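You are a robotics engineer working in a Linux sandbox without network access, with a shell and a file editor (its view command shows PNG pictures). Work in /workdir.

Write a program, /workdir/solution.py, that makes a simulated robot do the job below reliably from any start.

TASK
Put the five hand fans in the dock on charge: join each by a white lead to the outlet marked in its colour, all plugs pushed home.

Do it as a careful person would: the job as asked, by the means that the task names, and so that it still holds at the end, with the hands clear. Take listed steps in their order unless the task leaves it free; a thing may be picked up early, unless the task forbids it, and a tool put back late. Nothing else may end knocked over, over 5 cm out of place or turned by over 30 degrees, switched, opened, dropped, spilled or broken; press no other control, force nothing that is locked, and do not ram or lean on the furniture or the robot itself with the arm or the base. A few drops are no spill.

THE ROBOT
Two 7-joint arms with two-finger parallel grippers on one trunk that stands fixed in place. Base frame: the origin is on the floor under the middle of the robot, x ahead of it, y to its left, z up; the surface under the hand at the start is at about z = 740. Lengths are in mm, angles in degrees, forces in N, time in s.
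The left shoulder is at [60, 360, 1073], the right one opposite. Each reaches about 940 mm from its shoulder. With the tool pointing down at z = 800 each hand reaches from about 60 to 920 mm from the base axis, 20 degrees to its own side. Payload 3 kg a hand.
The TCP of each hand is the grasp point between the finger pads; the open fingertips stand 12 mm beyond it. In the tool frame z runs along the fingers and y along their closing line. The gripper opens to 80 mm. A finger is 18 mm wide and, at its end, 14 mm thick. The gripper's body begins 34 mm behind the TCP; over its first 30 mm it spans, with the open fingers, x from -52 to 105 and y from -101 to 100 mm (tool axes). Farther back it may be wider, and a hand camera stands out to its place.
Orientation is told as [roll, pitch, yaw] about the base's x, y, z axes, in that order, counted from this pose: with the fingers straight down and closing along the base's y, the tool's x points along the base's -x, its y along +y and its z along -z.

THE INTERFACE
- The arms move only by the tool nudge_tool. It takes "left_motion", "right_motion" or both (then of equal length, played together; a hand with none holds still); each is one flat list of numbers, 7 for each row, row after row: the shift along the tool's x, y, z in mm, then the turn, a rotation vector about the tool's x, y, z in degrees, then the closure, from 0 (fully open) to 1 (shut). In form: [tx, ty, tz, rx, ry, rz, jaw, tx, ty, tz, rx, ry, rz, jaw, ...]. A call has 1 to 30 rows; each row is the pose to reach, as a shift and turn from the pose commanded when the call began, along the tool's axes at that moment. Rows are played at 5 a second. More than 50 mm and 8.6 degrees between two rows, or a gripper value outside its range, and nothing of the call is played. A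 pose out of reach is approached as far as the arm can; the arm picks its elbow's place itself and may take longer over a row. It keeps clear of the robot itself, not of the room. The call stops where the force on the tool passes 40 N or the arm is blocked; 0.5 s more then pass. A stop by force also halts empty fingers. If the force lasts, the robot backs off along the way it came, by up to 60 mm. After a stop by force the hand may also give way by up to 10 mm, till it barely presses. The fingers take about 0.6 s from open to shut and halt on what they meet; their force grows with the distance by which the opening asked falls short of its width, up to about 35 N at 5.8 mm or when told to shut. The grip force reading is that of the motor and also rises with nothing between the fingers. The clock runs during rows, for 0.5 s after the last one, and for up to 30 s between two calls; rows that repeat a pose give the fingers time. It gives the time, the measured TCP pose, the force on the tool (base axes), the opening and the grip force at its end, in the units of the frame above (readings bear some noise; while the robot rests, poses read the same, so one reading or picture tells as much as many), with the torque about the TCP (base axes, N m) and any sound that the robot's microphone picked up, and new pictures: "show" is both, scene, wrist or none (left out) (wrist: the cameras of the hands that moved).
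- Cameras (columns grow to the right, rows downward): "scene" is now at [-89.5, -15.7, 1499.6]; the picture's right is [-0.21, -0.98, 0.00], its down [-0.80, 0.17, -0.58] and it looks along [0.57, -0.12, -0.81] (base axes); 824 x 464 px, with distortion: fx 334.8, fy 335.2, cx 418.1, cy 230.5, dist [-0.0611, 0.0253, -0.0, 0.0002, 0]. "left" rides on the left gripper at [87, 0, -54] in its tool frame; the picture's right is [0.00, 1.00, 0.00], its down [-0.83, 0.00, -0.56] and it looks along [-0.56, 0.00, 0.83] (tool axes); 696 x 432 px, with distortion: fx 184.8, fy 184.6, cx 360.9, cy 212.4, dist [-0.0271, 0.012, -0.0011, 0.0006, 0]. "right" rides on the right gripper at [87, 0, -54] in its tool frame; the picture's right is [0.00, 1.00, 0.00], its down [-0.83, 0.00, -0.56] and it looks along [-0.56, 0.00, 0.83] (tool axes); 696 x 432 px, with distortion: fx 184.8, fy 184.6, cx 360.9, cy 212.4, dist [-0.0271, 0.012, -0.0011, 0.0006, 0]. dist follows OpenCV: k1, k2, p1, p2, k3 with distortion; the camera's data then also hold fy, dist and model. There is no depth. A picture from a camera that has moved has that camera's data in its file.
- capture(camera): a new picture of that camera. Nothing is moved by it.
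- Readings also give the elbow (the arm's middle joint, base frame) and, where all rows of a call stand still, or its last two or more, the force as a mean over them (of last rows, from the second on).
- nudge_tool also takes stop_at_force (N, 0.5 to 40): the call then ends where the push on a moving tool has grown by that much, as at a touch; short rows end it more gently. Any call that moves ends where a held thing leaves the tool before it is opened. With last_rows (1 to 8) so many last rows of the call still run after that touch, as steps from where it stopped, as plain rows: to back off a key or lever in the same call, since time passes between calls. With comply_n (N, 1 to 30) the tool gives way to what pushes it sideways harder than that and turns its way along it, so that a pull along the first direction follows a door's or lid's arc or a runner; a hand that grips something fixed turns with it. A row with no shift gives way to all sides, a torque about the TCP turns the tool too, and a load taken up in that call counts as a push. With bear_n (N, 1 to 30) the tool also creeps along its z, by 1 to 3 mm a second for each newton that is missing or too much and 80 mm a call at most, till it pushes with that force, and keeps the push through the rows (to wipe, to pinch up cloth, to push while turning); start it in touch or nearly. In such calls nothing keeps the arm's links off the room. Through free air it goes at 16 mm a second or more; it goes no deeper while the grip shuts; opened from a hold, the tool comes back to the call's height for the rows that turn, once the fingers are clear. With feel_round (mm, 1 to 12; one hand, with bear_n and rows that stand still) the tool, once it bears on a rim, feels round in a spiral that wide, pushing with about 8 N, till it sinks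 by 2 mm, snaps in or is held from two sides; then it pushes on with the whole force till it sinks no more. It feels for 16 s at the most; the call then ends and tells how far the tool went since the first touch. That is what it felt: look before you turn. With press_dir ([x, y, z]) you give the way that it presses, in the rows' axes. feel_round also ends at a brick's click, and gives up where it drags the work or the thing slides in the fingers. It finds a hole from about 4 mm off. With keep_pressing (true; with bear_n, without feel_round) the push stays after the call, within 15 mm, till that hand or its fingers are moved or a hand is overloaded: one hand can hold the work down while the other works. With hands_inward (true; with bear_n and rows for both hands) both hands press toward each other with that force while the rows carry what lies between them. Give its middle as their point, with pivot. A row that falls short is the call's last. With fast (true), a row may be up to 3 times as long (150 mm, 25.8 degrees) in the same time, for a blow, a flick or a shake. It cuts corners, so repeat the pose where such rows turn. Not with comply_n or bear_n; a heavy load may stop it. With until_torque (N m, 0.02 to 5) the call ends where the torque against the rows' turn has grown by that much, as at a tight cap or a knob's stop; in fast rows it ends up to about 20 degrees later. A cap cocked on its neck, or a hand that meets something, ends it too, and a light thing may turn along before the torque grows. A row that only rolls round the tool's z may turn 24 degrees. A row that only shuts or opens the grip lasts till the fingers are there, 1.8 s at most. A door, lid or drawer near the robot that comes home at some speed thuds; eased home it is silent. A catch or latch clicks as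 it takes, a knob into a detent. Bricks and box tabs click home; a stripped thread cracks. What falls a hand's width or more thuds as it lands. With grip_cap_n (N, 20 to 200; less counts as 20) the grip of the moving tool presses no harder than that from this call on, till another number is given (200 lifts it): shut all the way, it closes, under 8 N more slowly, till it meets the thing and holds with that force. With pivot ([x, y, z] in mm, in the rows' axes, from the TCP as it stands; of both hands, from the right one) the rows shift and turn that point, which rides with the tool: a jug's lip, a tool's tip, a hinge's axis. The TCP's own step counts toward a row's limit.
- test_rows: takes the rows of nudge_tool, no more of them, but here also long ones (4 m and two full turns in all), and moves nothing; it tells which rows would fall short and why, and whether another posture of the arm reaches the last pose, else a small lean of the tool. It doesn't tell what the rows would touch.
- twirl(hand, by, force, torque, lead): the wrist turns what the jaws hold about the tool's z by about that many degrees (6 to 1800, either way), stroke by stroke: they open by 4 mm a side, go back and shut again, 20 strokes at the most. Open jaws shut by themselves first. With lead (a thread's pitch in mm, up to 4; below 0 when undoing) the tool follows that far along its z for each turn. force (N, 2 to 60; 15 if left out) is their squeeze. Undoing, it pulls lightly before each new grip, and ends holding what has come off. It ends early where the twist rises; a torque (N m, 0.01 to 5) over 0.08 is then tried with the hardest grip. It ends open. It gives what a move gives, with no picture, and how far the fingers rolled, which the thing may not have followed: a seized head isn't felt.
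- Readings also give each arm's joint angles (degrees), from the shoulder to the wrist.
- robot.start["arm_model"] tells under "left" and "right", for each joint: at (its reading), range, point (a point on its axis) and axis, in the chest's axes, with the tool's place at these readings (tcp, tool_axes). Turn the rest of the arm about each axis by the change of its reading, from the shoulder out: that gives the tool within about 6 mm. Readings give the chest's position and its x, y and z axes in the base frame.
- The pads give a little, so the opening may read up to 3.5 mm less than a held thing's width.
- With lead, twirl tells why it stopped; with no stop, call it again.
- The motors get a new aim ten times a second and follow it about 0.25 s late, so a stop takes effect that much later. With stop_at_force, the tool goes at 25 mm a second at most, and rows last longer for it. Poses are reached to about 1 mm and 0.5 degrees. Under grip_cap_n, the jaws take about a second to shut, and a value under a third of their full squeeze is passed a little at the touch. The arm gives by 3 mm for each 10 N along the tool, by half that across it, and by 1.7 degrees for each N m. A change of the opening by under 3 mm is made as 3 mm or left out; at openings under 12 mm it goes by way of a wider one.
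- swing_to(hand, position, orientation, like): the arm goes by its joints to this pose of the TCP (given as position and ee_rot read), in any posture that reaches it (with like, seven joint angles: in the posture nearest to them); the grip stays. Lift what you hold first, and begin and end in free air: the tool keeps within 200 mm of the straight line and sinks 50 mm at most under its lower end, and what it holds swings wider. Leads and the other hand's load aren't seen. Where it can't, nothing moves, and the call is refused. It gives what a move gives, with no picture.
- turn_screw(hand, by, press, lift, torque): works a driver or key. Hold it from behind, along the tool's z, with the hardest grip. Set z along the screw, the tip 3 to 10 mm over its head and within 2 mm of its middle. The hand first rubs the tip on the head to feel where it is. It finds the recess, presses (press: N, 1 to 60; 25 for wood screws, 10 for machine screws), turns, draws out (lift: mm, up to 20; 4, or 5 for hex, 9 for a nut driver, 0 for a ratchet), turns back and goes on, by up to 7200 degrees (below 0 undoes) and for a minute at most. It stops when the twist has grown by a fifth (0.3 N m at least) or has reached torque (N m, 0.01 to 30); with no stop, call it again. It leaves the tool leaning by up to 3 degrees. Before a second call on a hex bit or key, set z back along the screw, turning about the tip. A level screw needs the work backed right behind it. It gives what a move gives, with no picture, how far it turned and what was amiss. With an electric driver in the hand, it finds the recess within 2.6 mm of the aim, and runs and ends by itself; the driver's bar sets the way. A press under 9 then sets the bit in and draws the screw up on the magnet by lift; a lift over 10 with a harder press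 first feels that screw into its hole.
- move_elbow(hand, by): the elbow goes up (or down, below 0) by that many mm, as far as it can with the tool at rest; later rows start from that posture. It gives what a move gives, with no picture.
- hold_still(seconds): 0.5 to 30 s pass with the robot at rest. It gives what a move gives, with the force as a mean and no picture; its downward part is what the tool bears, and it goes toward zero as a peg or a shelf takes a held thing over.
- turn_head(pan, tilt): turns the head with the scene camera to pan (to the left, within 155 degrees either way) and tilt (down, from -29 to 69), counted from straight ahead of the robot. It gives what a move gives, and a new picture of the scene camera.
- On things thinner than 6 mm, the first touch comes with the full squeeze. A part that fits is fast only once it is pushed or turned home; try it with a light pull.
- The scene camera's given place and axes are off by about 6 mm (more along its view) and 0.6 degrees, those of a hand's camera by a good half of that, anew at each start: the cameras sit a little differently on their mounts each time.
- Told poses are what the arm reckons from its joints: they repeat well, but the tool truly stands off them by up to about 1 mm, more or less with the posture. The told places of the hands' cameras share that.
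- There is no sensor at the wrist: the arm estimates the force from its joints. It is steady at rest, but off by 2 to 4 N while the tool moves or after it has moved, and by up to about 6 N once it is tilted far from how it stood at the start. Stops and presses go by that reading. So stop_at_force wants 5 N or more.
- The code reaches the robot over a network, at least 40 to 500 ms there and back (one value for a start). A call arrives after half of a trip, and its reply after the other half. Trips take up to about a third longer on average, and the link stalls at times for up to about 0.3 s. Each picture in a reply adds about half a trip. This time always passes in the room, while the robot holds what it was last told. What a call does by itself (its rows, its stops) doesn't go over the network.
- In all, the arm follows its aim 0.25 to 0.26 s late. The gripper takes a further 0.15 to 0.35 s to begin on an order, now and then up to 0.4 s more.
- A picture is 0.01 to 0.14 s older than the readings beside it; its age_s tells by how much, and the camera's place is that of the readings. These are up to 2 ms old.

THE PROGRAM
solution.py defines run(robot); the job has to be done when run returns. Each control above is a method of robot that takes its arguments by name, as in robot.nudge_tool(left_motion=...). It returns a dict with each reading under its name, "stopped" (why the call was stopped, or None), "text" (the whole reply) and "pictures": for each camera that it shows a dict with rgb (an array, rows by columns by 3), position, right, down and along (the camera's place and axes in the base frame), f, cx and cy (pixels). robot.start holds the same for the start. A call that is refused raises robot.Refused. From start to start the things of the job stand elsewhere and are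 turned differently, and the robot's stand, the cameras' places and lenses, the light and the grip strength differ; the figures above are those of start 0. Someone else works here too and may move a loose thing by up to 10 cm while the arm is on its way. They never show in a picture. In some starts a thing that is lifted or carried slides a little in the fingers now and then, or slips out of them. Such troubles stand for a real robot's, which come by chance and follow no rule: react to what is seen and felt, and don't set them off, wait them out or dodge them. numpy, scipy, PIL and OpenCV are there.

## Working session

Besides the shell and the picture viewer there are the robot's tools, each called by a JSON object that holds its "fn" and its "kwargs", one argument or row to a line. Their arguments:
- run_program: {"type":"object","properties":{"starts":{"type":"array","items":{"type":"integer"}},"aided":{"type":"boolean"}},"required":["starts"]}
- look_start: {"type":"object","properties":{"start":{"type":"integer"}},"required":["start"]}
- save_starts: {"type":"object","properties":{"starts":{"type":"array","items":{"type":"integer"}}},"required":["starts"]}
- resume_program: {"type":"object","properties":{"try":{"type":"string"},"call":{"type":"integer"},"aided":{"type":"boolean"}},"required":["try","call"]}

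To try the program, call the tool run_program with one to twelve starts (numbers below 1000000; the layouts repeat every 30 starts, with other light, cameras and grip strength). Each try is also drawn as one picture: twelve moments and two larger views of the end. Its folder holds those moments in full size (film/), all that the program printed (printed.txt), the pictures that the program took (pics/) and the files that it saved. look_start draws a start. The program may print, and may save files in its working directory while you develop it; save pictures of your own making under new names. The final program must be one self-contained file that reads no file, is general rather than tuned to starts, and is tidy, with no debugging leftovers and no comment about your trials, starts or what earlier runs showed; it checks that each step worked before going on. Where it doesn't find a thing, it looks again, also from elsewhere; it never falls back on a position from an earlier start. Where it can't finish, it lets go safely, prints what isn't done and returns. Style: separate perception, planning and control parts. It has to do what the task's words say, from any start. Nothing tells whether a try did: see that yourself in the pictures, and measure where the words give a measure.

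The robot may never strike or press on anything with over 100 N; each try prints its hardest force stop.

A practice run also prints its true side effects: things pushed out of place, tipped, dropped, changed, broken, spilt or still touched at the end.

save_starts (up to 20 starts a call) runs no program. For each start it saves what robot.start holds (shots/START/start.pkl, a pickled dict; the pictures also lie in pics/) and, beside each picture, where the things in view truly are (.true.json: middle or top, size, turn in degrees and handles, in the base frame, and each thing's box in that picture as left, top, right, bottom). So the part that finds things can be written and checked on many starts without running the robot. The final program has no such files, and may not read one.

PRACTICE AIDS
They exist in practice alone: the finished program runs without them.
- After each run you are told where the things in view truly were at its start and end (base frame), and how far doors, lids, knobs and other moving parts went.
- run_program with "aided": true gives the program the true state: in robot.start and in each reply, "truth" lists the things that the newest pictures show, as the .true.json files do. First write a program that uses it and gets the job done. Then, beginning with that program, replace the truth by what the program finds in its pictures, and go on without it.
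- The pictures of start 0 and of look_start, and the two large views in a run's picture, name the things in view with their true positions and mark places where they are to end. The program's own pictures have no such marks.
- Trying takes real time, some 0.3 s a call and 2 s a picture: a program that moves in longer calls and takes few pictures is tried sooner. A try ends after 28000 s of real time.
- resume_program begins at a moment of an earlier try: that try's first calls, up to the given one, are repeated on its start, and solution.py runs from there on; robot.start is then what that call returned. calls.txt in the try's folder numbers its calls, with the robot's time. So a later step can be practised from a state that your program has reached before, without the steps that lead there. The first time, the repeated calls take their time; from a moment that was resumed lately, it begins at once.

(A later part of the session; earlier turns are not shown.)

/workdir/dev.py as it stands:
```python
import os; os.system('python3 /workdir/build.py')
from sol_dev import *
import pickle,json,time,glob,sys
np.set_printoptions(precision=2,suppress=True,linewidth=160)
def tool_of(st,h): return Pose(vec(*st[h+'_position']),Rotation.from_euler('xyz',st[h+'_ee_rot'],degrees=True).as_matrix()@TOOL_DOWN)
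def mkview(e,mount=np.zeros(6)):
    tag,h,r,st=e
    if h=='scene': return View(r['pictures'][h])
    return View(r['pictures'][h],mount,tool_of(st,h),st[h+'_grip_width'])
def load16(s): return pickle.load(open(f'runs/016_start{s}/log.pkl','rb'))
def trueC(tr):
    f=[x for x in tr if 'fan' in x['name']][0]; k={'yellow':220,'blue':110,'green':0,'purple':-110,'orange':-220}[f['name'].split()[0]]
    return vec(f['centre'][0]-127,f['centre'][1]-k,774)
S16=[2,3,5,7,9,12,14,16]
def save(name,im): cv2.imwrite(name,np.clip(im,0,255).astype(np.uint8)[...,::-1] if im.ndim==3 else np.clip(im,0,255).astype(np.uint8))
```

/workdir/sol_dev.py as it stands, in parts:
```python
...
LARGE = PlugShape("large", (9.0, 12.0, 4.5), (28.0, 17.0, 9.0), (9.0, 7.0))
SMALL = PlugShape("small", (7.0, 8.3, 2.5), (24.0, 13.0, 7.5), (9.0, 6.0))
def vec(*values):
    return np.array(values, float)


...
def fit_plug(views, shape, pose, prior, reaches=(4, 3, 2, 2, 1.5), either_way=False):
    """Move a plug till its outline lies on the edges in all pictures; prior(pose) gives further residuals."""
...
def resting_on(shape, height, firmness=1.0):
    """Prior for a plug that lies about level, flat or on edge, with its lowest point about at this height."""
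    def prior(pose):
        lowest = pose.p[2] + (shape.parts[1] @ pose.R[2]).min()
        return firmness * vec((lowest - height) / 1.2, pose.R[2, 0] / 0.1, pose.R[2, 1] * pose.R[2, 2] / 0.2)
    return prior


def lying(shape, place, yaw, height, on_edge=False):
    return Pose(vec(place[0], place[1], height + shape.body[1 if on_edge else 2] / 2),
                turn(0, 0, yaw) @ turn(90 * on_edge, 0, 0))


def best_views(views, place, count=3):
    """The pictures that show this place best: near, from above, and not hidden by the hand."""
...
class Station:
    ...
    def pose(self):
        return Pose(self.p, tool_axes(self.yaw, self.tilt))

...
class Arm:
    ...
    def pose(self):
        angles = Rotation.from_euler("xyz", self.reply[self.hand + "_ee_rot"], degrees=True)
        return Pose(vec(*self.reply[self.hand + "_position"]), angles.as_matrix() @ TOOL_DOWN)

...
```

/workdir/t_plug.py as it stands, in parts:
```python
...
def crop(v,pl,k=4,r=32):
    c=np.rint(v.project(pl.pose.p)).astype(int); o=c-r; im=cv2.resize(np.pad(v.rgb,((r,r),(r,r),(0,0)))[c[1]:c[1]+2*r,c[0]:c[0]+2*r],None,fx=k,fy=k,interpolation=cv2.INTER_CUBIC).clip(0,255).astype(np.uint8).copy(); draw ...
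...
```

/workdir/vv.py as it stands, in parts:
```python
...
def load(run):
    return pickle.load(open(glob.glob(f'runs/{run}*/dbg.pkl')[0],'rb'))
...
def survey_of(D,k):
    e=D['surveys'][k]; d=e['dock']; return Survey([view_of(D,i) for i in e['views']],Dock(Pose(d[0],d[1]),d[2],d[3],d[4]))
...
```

View /workdir/v/m.png

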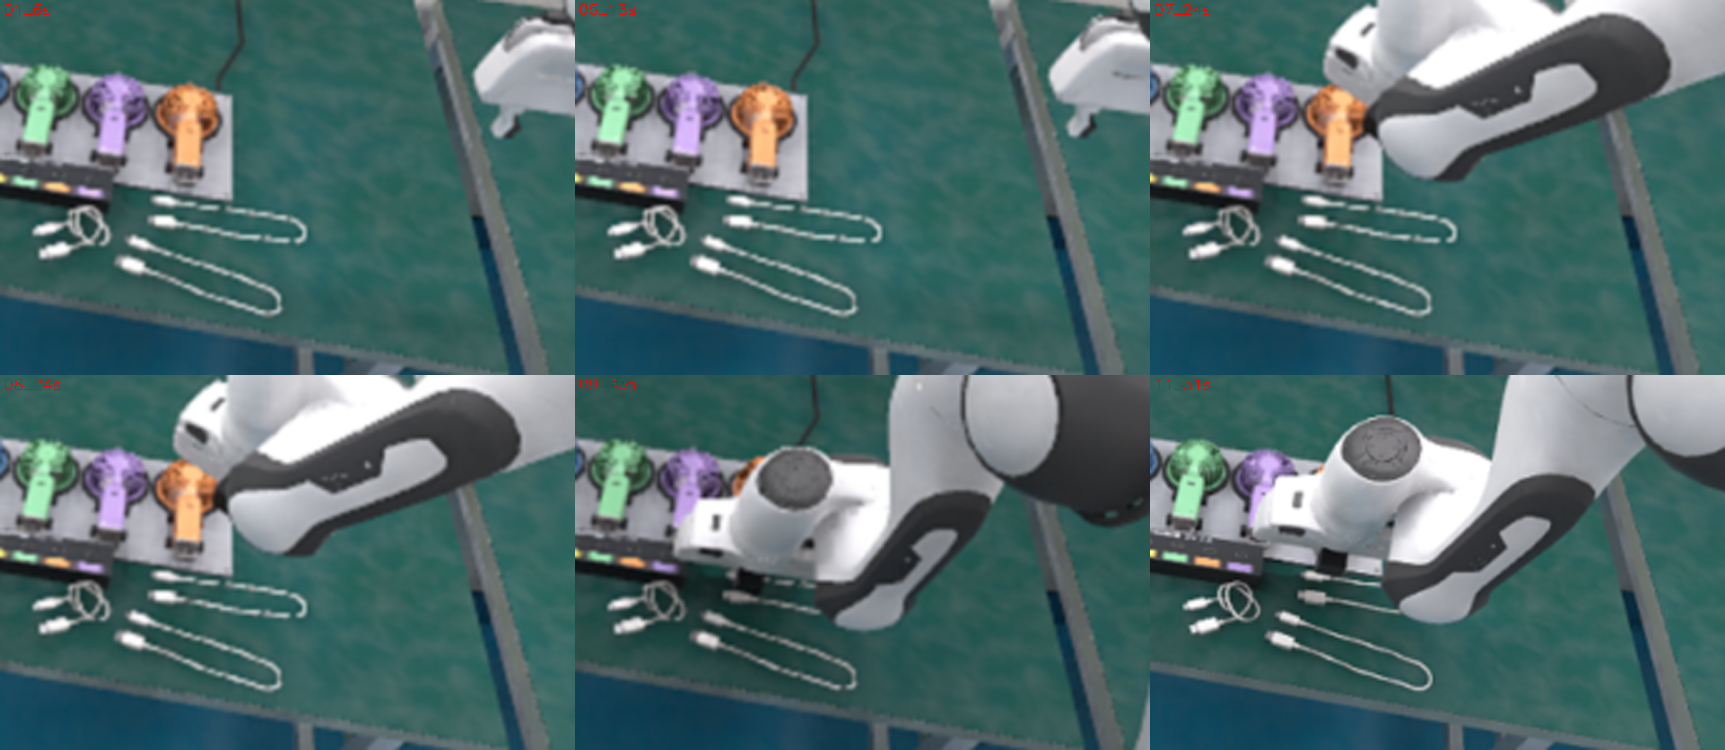

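{"fn": "run_program", "kwargs": {
  "starts": [15],
  "aided": true
}}

```text
start 15: the program ran to its end; ended at 22 s after 17 calls; force stops 0; side effects: charging orange fan is still touched; picture: runs/020_start15/film.png
truly, at the start (base frame, mm): white lead middle [486.0, 404.0, 744.0]; large plug middle [487.0, 293.0, 745.0], turned -170.0 degrees; small plug middle [524.0, 300.0, 744.0], turned -171.0 degrees; white lead middle [467.0, 347.0, 743.0]; large plug middle [391.0, 266.0, 744.0], turned 149.0 degrees; small plug middle [424.0, 246.0, 744.0], turned 147.0 degrees; white lead middle [458.0, -2.0, 750.0]; large plug middle [414.0, 30.0, 744.0], turned 29.0 degrees; small plug middle [448.0, 48.0, 744.0], turned 28.0 degrees; white lead middle [512.0, -218.0, 742.0]; large plug middle [490.0, -109.0, 744.0], turned 2.0 degrees; small plug middle [528.0, -108.0, 744.0], turned 2.0 degrees; white lead middle [407.0, -182.0, 742.0]; large plug middle [411.0, -71.0, 744.0], turned -12.0 degrees; small plug middle [448.0, -78.0, 744.0], turned -12.0 degrees; yellow hand fan middle [647.0, 310.0, 769.0], turned -90.0 degrees
truly, at the end (base frame, mm): white lead middle [486.0, 404.0, 744.0]; large plug middle [487.0, 293.0, 745.0], turned -170.0 degrees; small plug middle [524.0, 300.0, 744.0], turned -171.0 degrees; white lead middle [467.0, 347.0, 743.0]; large plug middle [391.0, 266.0, 744.0], turned 149.0 degrees; small plug middle [424.0, 246.0, 744.0], turned 147.0 degrees; white lead middle [458.0, -2.0, 750.0]; large plug middle [414.0, 30.0, 744.0], turned 29.0 degrees; small plug middle [448.0, 48.0, 744.0], turned 28.0 degrees; white lead middle [512.0, -218.0, 742.0]; large plug middle [490.0, -109.0, 744.0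], turned 2.0 degrees; small plug middle [528.0, -108.0, 744.0], turned 2.0 degrees; white lead middle [407.0, -182.0, 742.0]; large plug middle [411.0, -71.0, 744.0], turned -12.0 degrees; small plug middle [448.0, -78.0, 744.0], turned -12.0 degrees; orange hand fan middle [645.0, -130.0, 780.0], turned -90.0 degrees
   [  22.6 -198.4  106.8] [-1.   0.5  0.4] [('o', [127.0, -220.0, -5.0], 0)]
   [  22.4 -198.1   46.2] [-0.6  0.9  0.1] [('o', [127.0, -220.0, -5.0], 0)]
   [  22.5 -198.3   26.1] [-1.5  0.2  0.4] [('o', [127.0, -220.0, -5.0], 0)]
   [  22.3 -198.2   16.2] [-0.2  0.4  0.8] [('o', [127.0, -220.0, -5.0], 0)]
   [  22.6 -198.5    5.4] [-1.2  0.3  0.9] [('o', [127.0, -220.0, -5.0], 0)]
   [  22.8 -198.7   -4.5] [-0.2 -1.   5.4] [('o', [125.0, -220.0, 6.0], 9)]
```

```bash
cd /workdir
cat > d4.py <<'E'
from vv import *
from t_plug import crop
def rows(run,items):
    D=load(run); out=[]
    for k,c in items:
        S=survey_of(D,k); c=vec(*c); p=min(S.plugs,key=lambda p:np.linalg.norm(p.pose.p-c)); V=best_views(S.views,c)
        T=min([x for v in S.views for x in v.truth if 'plug' in x['name']],key=lambda x:np.linalg.norm(x['centre']-c)); sh=LARGE if T['name'][0]=='l' else SMALL
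        q=fit_plug(V,sh,lying(sh,T['centre'],T['yaw']+90,740.5),resting_on(sh,740.5,20),(2,2,1.5)); print(k,T['centre'],[v.no for v in V],round(p.roll),round(p.score,2),'true-start',round(q.score,2),q.pose.p)
        ims=[crop(v,p,4,28) for v in V]; ims+=[ims[0]*0]*(3-len(ims)); ims2=[crop(v,q,4,28) for v in V]; ims2+=[ims[0]*0]*(3-len(ims2)); out.append(np.hstack(ims+ims2))
    save('v/m.png',np.vstack(out))
if __name__=='__main__': rows('018',[(2,(526,167,744)),(6,(489,166,744)),(1,(450,113,744)),(5,(394,122,744))])
E
python3 d4.py
```

```text
2 [527.0, 166.0, 744.0] [22, 21] 72 0.73 true-start 0.91 [527.22 165.79 744.24]
6 [489.0, 167.0, 744.0] [38, 37, 39] 56 0.59 true-start 0.61 [489.05 165.72 744.99]
1 [450.0, 113.0, 744.0] [19, 18] 3 0.86 true-start 0.79 [450.17 112.99 744.25]
5 [394.0, 122.0, 744.0] [34, 33] 12 0.71 true-start 0.61 [393.66 123.03 745.02]
```

View /workdir/v/m.png

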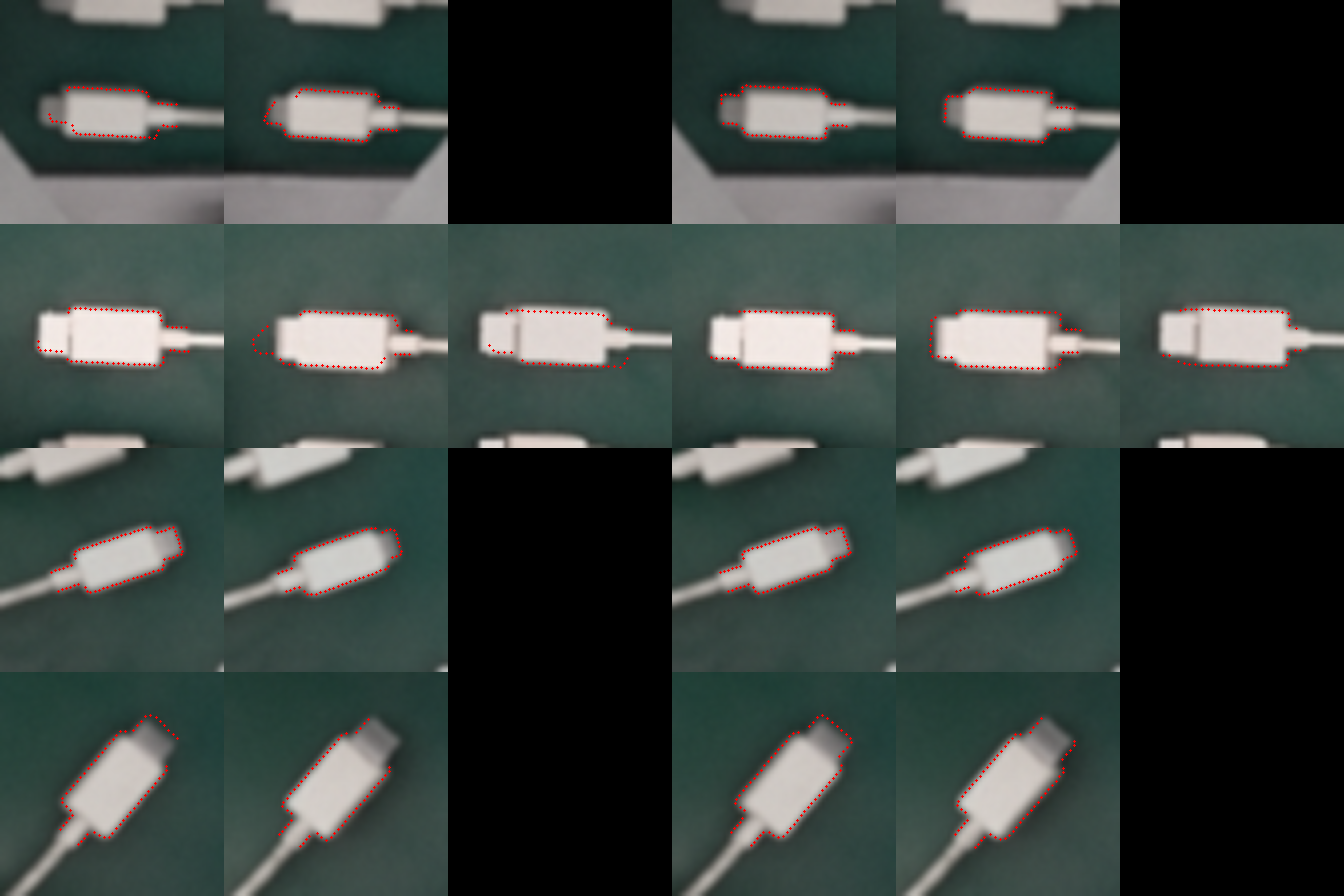

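```bash
cd /workdir; ls; wc -l src/*; cat build.py; cat src/a_base.py src/b_view.py src/c_dock.py
```

```text
a1.py
a2.py
build.py
cal16.pkl
d1.py
d2.py
d3.py
d4.py
dbg.py
dev.py
exp1.py
lib0.py
lib1.py
mont.py
pics
runs
shots
sol_dev.py
solution.py
src
start0
t_cal.py
t_dock.py
t_geo.py
t_plug.py
t_sur.py
tile.py
v
vv.py
  147 src/a_base.py
   66 src/b_view.py
  153 src/c_dock.py
  170 src/d_plug.py
  200 src/e_table.py
  185 src/f_plan.py
  120 src/g_ctl.py
  314 src/h_job.py
 1355 total
import glob,sys,re
final='final' in sys.argv
src=''.join(open(f).read() for f in sorted(glob.glob('/workdir/src/*.py')))
if final: src=''.join(l for l in src.splitlines(True) if '#DBG' not in l)
else: src+=open('/workdir/dbg.py').read()
open('/workdir/solution.py' if 'out' in sys.argv or final else '/workdir/sol_dev.py','w').write(src)
"""Put five hand fans on charge: join each to the outlet of its colour with a white lead.

Parts: shapes of things, perception, planning, control, and the job itself.
Lengths are in mm, angles in degrees, forces in N; points are in the base frame.
"""
import itertools
import re
from dataclasses import dataclass, field
from functools import cached_property

import cv2
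import numpy as np
from scipy import ndimage, sparse
from scipy.optimize import least_squares, linear_sum_assignment
from scipy.sparse.csgraph import dijkstra
from scipy.spatial.transform import Rotation


# ============================================================================
# Geometry and the shapes of things
# ============================================================================

UP = np.array([0.0, 0.0, 1.0])
SIDE = {"left": 1, "right": -1}
TOOL_DOWN = np.diag([-1.0, 1.0, -1.0])
CAMERA_IN_TOOL = np.array([87.0, 0.0, -54.0])
CAMERA_DOWN_TILT = -34.0     # tool tilt at which the wrist camera looks straight down
FULL_OPENING = 80.0

# The dock's frame: origin on top of the hub at its middle outlet, x toward the fans, y along the rows.
ROW = np.arange(2, -3, -1)
OUTLET_PITCH, FAN_PITCH = 45.0, 110.0
HUB_HEIGHT, PLATE_HEIGHT = 34.0, 8.0
LABEL_X, LABEL_SIZE = -21.0, (13.0, 33.0)
RIM_SIZE = (6.2, 13.6)
SOCKET_X, SOCKET_Z, SOCKET_SIZE = 117.0, 6.5, (3.3, 9.0)
HUB_BOX = ((-28, -119, -HUB_HEIGHT), (27, 119, 0))
PLATE_BOX = ((26, -296, -HUB_HEIGHT), (240, 296, PLATE_HEIGHT - HUB_HEIGHT))
DOCK_BOXES = [HUB_BOX, PLATE_BOX] + [
    ((x0, k * FAN_PITCH - half, -HUB_HEIGHT), (x1, k * FAN_PITCH + half, top))
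    for k in ROW for x0, x1, half, top in ((32, 52, 14, 1), (50, 130, 17, 8), (55, 80, 26, -8), (128, 226, 51, 16))]
CORD_LENGTH, CORD_RADIUS = 350.0, 2.0


def rounded_bar(start, end, width, thickness, radius):
    angles = np.radians(np.arange(15, 360, 30))
    y = np.sign(np.cos(angles)) * (width / 2 - radius) + 1.03 * radius * np.cos(angles)
    z = np.sign(np.sin(angles)) * (thickness / 2 - radius) + 1.03 * radius * np.sin(angles)
    return np.array([(x, a, b) for x in (start, end) for a, b in zip(y, z)])


@dataclass(frozen=True)
class PlugShape:
    """Length, width and thickness of the metal tip and of the body; length and width of the cord's sleeve."""
    name: str
    tip: tuple
    body: tuple
    sleeve: tuple

    @property
    def length(self):
        return self.tip[0] + self.body[0] + self.sleeve[0]

    @cached_property
    def parts(self):
        """Corners of tip, body and sleeve in the plug's frame: x toward the tip, y across its width."""
        front = self.length / 2
        neck, back = front - self.tip[0], self.sleeve[0] - front
        return [rounded_bar(neck, front, *self.tip[1:], 0.6), rounded_bar(back, neck, *self.body[1:], 1.8),
                rounded_bar(-front, back, self.sleeve[1], self.sleeve[1], self.sleeve[1] / 2)]


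LARGE = PlugShape("large", (9.0, 12.0, 4.5), (28.0, 17.0, 9.0), (9.0, 7.0))
SMALL = PlugShape("small", (7.0, 8.3, 2.5), (24.0, 13.0, 7.5), (9.0, 6.0))


def vec(*values):
    return np.array(values, float)


def unit(v):
    return np.asarray(v, float) / np.linalg.norm(v)


def turn(*rotvec):
    return Rotation.from_rotvec(rotvec, degrees=True).as_matrix()


def rotvec_of(matrix):
    return Rotation.from_matrix(matrix).as_rotvec(degrees=True)


def wrap(angle):
    return (angle + 180.0) % 360.0 - 180.0


def heading(v):
    return np.degrees(np.arctan2(v[1], v[0]))


def direction(angle):
    return vec(np.cos(np.radians(angle)), np.sin(np.radians(angle)), 0.0)


def box_corners(low, high):
    return np.array(list(itertools.product(*zip(low, high))), float)


def tool_axes(yaw=0.0, tilt=0.0):
    """Fingers down, then swung forward by tilt (the camera's side goes low), then turned by yaw."""
    return turn(0, 0, yaw) @ turn(0, -tilt, 0) @ TOOL_DOWN


@dataclass
class Pose:
    p: np.ndarray
    R: np.ndarray

    def apply(self, points):
        return self.p + np.asarray(points, float) @ self.R.T

    def local(self, points):
        return (np.asarray(points, float) - self.p) @ self.R

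    def __matmul__(self, other):
        return Pose(self.apply(other.p), self.R @ other.R)

    def inverse(self):
        return Pose(-self.p @ self.R, self.R.T)

    def shifted(self, shift):
        return Pose(self.p + shift, self.R)

    def nudged(self, change):
        """Shifted by change[:3] along, and turned by change[3:] about, its own axes."""
        return Pose(self.apply(change[:3]), self.R @ turn(*change[3:]))


def finger_hulls(opening):
    """Convex pieces of both fingers, in tool axes."""
    sections = [(12, 9, 0, 14), (-4, 9, 0, 15), (-16, 11, 4, 27), (-34, 13, 6, 34)]
    hulls = []
    for side in (1, -1):
        rings = [[(sx * x, side * (opening / 2 + y), z) for sx in (1, -1) for y in (inner, outer)]
                 for z, x, inner, outer in sections]
        hulls += [np.array(a + b, float) for a, b in zip(rings, rings[1:])]
    return hulls


# ============================================================================
# Perception: pictures
# ============================================================================

class View:
    """A picture with its camera's pose (axes right, down, along) and the state of the hand that took it."""

    def __init__(self, picture, mount=np.zeros(6), tool=None, opening=None):
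        self.rgb = picture["rgb"].astype(np.float32)
        self.whiteness = cv2.GaussianBlur(np.log(self.rgb.min(2) + 30), (0, 0), 0.5)
        u, _, vt = np.linalg.svd(np.column_stack([picture["right"], picture["down"], picture["along"]]))
        self.told = Pose(np.array(picture["position"], float), u @ vt)
        self.camera = self.told.nudged(mount)
        self.focal = vec(picture["f"], picture.get("fy", picture["f"]))
        self.centre = vec(picture["cx"], picture["cy"])
        self.dist = np.array(picture.get("dist", np.zeros(5)), float)
        self.tool, self.opening = tool, opening
        self.clear = np.ones(self.rgb.shape[:2], np.float32)
        self.clear[[0, 1, -2, -1]] = self.clear[:, [0, 1, -2, -1]] = 0
        if tool is not None:
            self._mask_hand()

    def _mask_hand(self):
        hidden = np.zeros(self.clear.shape, np.uint8)
        for hull in finger_hulls(self.opening):
            cv2.fillConvexPoly(hidden, cv2.convexHull(self.project(self.tool.apply(hull)).astype(np.int32)), 1)
        rim = self.project(self.tool.apply([(24, y, -34) for y in np.linspace(-102, 102, 15)]))
        hidden[int(rim[:, 1].min()):] = 1
        self.clear[cv2.dilate(hidden, np.ones((9, 9), np.uint8)) > 0] = 0

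    def project(self, points, camera=None):
        local = (camera or self.camera).local(points)
        depth = np.maximum(local[..., 2], 1e-3)
        x, y = np.clip(local[..., 0] / depth, -3, 3), np.clip(local[..., 1] / depth, -3, 3)
        k1, k2, p1, p2, k3 = self.dist
        r2 = x * x + y * y
        k = 1 + r2 * (k1 + r2 * (k2 + r2 * k3))
        return self.centre + self.focal * np.stack([x * k + 2 * p1 * x * y + p2 * (r2 + 2 * x * x),
                                                    y * k + 2 * p2 * x * y + p1 * (r2 + 2 * y * y)], -1)

    def sample(self, points, image=None, smooth=cv2.INTER_LINEAR):
        """The picture's (or another image's) values where these points appear."""
        pixels = self.project(points).astype(np.float32)
        grid = pixels if pixels.ndim == 3 else pixels.reshape(1, -1, 2)
        values = cv2.remap(self.rgb if image is None else image, grid, None, smooth)
        return values if pixels.ndim == 3 else values[0]

    def sees(self, points):
        return self.sample(points, self.clear) > 0.99


def plane_grid(frame, xs, ys, z=0.0):
    """Points of a frame's plane z, as an image with x along the rows and y along the columns."""
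    x, y = np.meshgrid(xs, ys, indexing="ij")
    return frame.apply(np.stack([x, y, np.full(x.shape, z)], -1))


def peak(score):
    """Place of a map's maximum, to a fraction of a cell, or None if it lies on the border."""
    i, j = np.unravel_index(np.argmax(score), score.shape)
    if not (0 < i < score.shape[0] - 1 and 0 < j < score.shape[1] - 1):
        return None
    shift = lambda a, b, c: 0.5 * (a - c) / min(a - 2 * b + c, -1e-9)
    return vec(i + shift(*score[i - 1:i + 2, j]), j + shift(*score[i, j - 1:j + 2]))


# ============================================================================
# Perception: the dock
# ============================================================================

@dataclass
class Dock:
    frame: Pose
    outlets: np.ndarray = None      # the holes' mouths, in the order of ROW
    sockets: np.ndarray = None
    outlet_of_fan: list = None

    @property
    def table(self):
        return self.frame.p[2] - HUB_HEIGHT

    @property
    def yaw(self):
        return heading(self.frame.R[:, 0])


def row_points(x, pitch, z=0.0):
    return np.array([(x, k * pitch, z) for k in ROW])


def locate_dock(view, table):
    """The dock's rough frame from afar and a score: a dark hub with five labels, five fans on a light plate."""
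    step, margin = 3.0, 100
    xs, ys = np.arange(0, 1150, step), np.arange(-750, 750, step)
    base = Pose(vec(0, 0, table + HUB_HEIGHT), np.eye(3))
    shades = np.log(view.rgb + 20)
    layers = {z: view.sample(plane_grid(base, xs, ys, z), shades) for z in (0.0, SOCKET_Z, PLATE_HEIGHT - HUB_HEIGHT)}
    best = (-np.inf, None)
    for yaw in range(-45, 46, 3):
        def look(x, ys_, z=0.0):
            cells = np.rint(np.array([(x, y, 0) for y in ys_]) @ turn(0, 0, yaw).T / step).astype(int) + margin
            return np.array([layers[z][i:i + len(xs) - 2 * margin, j:j + len(ys) - 2 * margin] for i, j, _ in cells])
        between = ROW[1:] + 0.5
        plate = look(85, between * FAN_PITCH, PLATE_HEIGHT - HUB_HEIGHT)
        handles = look(100, ROW * FAN_PITCH, SOCKET_Z)
        light = plate.min(axis=(0, 3))
        hub = look(3, between * OUTLET_PITCH).mean(axis=(0, 3))
        labels = np.sort(look(LABEL_X, ROW * OUTLET_PITCH).mean(3), axis=0)[:2].mean(0)
        gaps = look(LABEL_X, between * OUTLET_PITCH).mean(axis=(0, 3))
        colourful = np.ptp(handles - plate.mean(0), axis=3).mean(0)
        score = np.minimum(light - hub, 1.0) + 2 * (labels - gaps) + 3 * colourful
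        i, j = np.unravel_index(np.argmax(score), score.shape)
        if score[i, j] > best[0]:
            best = (score[i, j], Pose(vec(xs[i + margin], ys[j + margin], base.p[2]), turn(0, 0, yaw)))
    return best[1], best[0]


def locate_labels(view, rough):
    """The dock's frame from one close picture of the hub's row of labels, and their least colour contrast."""
    xs, ys = np.arange(-70.0, 36.0), np.arange(-160.0, 161.0)
    best = (-np.inf, rough)
    for yaw in np.arange(-7.0, 7.5):
        frame = rough.nudged(vec(0, 0, 0, 0, 0, yaw))
        patch = view.sample(plane_grid(frame, xs, ys))
        inner = cv2.blur(patch, (33, 13))
        around = (cv2.blur(patch, (43, 21)) * 43 * 21 - inner * 33 * 13) / (43 * 21 - 33 * 13)
        contrast = np.linalg.norm(inner - around, axis=2)
        row = np.array([contrast[:, 110 + int(k * OUTLET_PITCH):211 + int(k * OUTLET_PITCH)] for k in ROW])
        score = row.mean(0) + row.min(0)
        i, j = np.unravel_index(np.argmax(score), score.shape)
        if score[i, j] > best[0]:
            best = (score[i, j], frame.nudged(vec(xs[i] - LABEL_X, ys[110 + j], 0, 0, 0, 0)))
    return best[1], best[0] / 2


def match_outline(view, frame, centre, size, kind, reach):
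    """Where a level rectangle near centre appears: (pixel, contrast), or None.

    kind is "patch" (a colour of its own), "slot" (darker than around) or "rim" (a light line)."""
    step, width = 0.25, 0.7
    half = [np.arange(-n, n + 1) * step for n in np.ceil((vec(*size) / 2 + 3 * width) / step)]
    x, y = np.meshgrid(np.abs(half[0]) - size[0] / 2, np.abs(half[1]) - size[1] / 2, indexing="ij")
    d = np.maximum(x, y) / width
    kernel = ((1 - d * d) if kind == "rim" else d) * np.exp(-d * d / 2)
    kernel = np.where(kernel > 0, kernel / kernel[kernel > 0].sum(), -kernel / kernel[kernel < 0].sum())
    n = int(reach / step)
    spans = [np.arange(-(len(h) // 2) - n, len(h) // 2 + n + 1) * step for h in half]
    grid = plane_grid(frame, centre[0] + spans[0], centre[1] + spans[1], centre[2])
    if not view.sees(grid[::4, ::4]).all():
        return None
    response = cv2.filter2D(view.sample(grid, smooth=cv2.INTER_CUBIC), -1, kernel.astype(np.float32))
    response = response[len(half[0]) // 2:, len(half[1]) // 2:][:2 * n + 1, :2 * n + 1]
    score = np.linalg.norm(response, axis=2) if kind == "patch" else response.mean(2)
    cell = peak(score)
    if cell is None or score.max() < 10:
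        return None
    return view.project(frame.apply(centre + np.append((cell - n) * step, 0))), float(score.max())


def calibrate(views, rough):
    """Fit the camera's mount and the dock together to several pictures of one wrist camera.

    Returns (mount, dock), or None where the pictures don't agree on one."""
    marks = [(LABEL_SIZE, "patch")] * 5 + [(RIM_SIZE, "rim")] * 5 + [(SOCKET_SIZE, "slot")] * 5
    nominal = np.vstack([row_points(LABEL_X, OUTLET_PITCH), row_points(0, OUTLET_PITCH, 0.3),
                         row_points(SOCKET_X, FAN_PITCH, SOCKET_Z)])
    spread = np.concatenate([[2.5, 2.5, 7, 0.25, 0.25, 0.25], [20, 20, 1.5, 3], [0.5, 0.8, 0.4] * 5,
                             [0.3] * 3 * len(views)])

    def unpack(x):
        points = nominal.copy()
        points[10:] += x[10:25].reshape(5, 3)
        cameras = [v.told.nudged(x[:6]).shifted(d) for v, d in zip(views, x[25:].reshape(-1, 3))]
        return rough.nudged(vec(*x[6:9], 0, 0, x[9])), points, cameras

    def misfit(x, found):
        frame, points, cameras = unpack(x)
        pixels = [v.project(frame.apply(points), camera) for v, camera in zip(views, cameras)]
        return np.concatenate([(pixels[i][k] - pixel) / 0.15 for i, k, pixel in found] + [x / spread])

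    x = np.zeros(len(spread))
    for n_views, n_marks, reach in ((1, 5, 12), (len(views), 5, 9), (len(views), 5, 5), (len(views), 15, 3),
                                    (len(views), 15, 2.5)):
        frame, points, cameras = unpack(x)
        found = []
        for i, view in enumerate(views[:n_views]):
            view.camera = cameras[i]
            for k in range(n_marks):
                steep = unit(view.camera.p - frame.apply(points[k]))[2] > 0.4
                match = steep and match_outline(view, frame, points[k], *marks[k], reach + 2 * (k >= 10))
                if match:
                    found.append((i, k, match[0]))
        if len(found) < 3:
            return None
        fit = least_squares(misfit, x, args=(found,), loss="soft_l1", x_scale=spread, max_nfev=40)
        x = fit.x
    errors = np.linalg.norm(fit.fun[:2 * len(found)].reshape(-1, 2), axis=1) * 0.15
    if (errors < 0.5).sum() < 7 * len(views):
        return None
    frame, points, cameras = unpack(x)
    for view, camera in zip(views, cameras):
        view.camera = camera
    return x[:6], Dock(frame, frame.apply(points[5:10]), frame.apply(points[10:]), match_colours(views, frame))


def match_colours(views, frame):
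    """For each fan, the outlet whose label has its hue."""
    def hues(centres, half_size):
        result = []
        for centre in centres:
            points = frame.apply(centre + box_corners(-half_size, half_size))
            colour = np.median(np.vstack([v.sample(points)[v.sees(points)] for v in views]), axis=0)
            result.append(unit(np.log(colour + 10) - np.log(colour + 10).mean()))
        return np.array(result)
    fans = hues(row_points(90, FAN_PITCH, SOCKET_Z), vec(10, 6, 0))
    labels = hues(row_points(LABEL_X, OUTLET_PITCH), vec(2, 8, 0))
    return list(linear_sum_assignment(-fans @ labels.T)[1])
```

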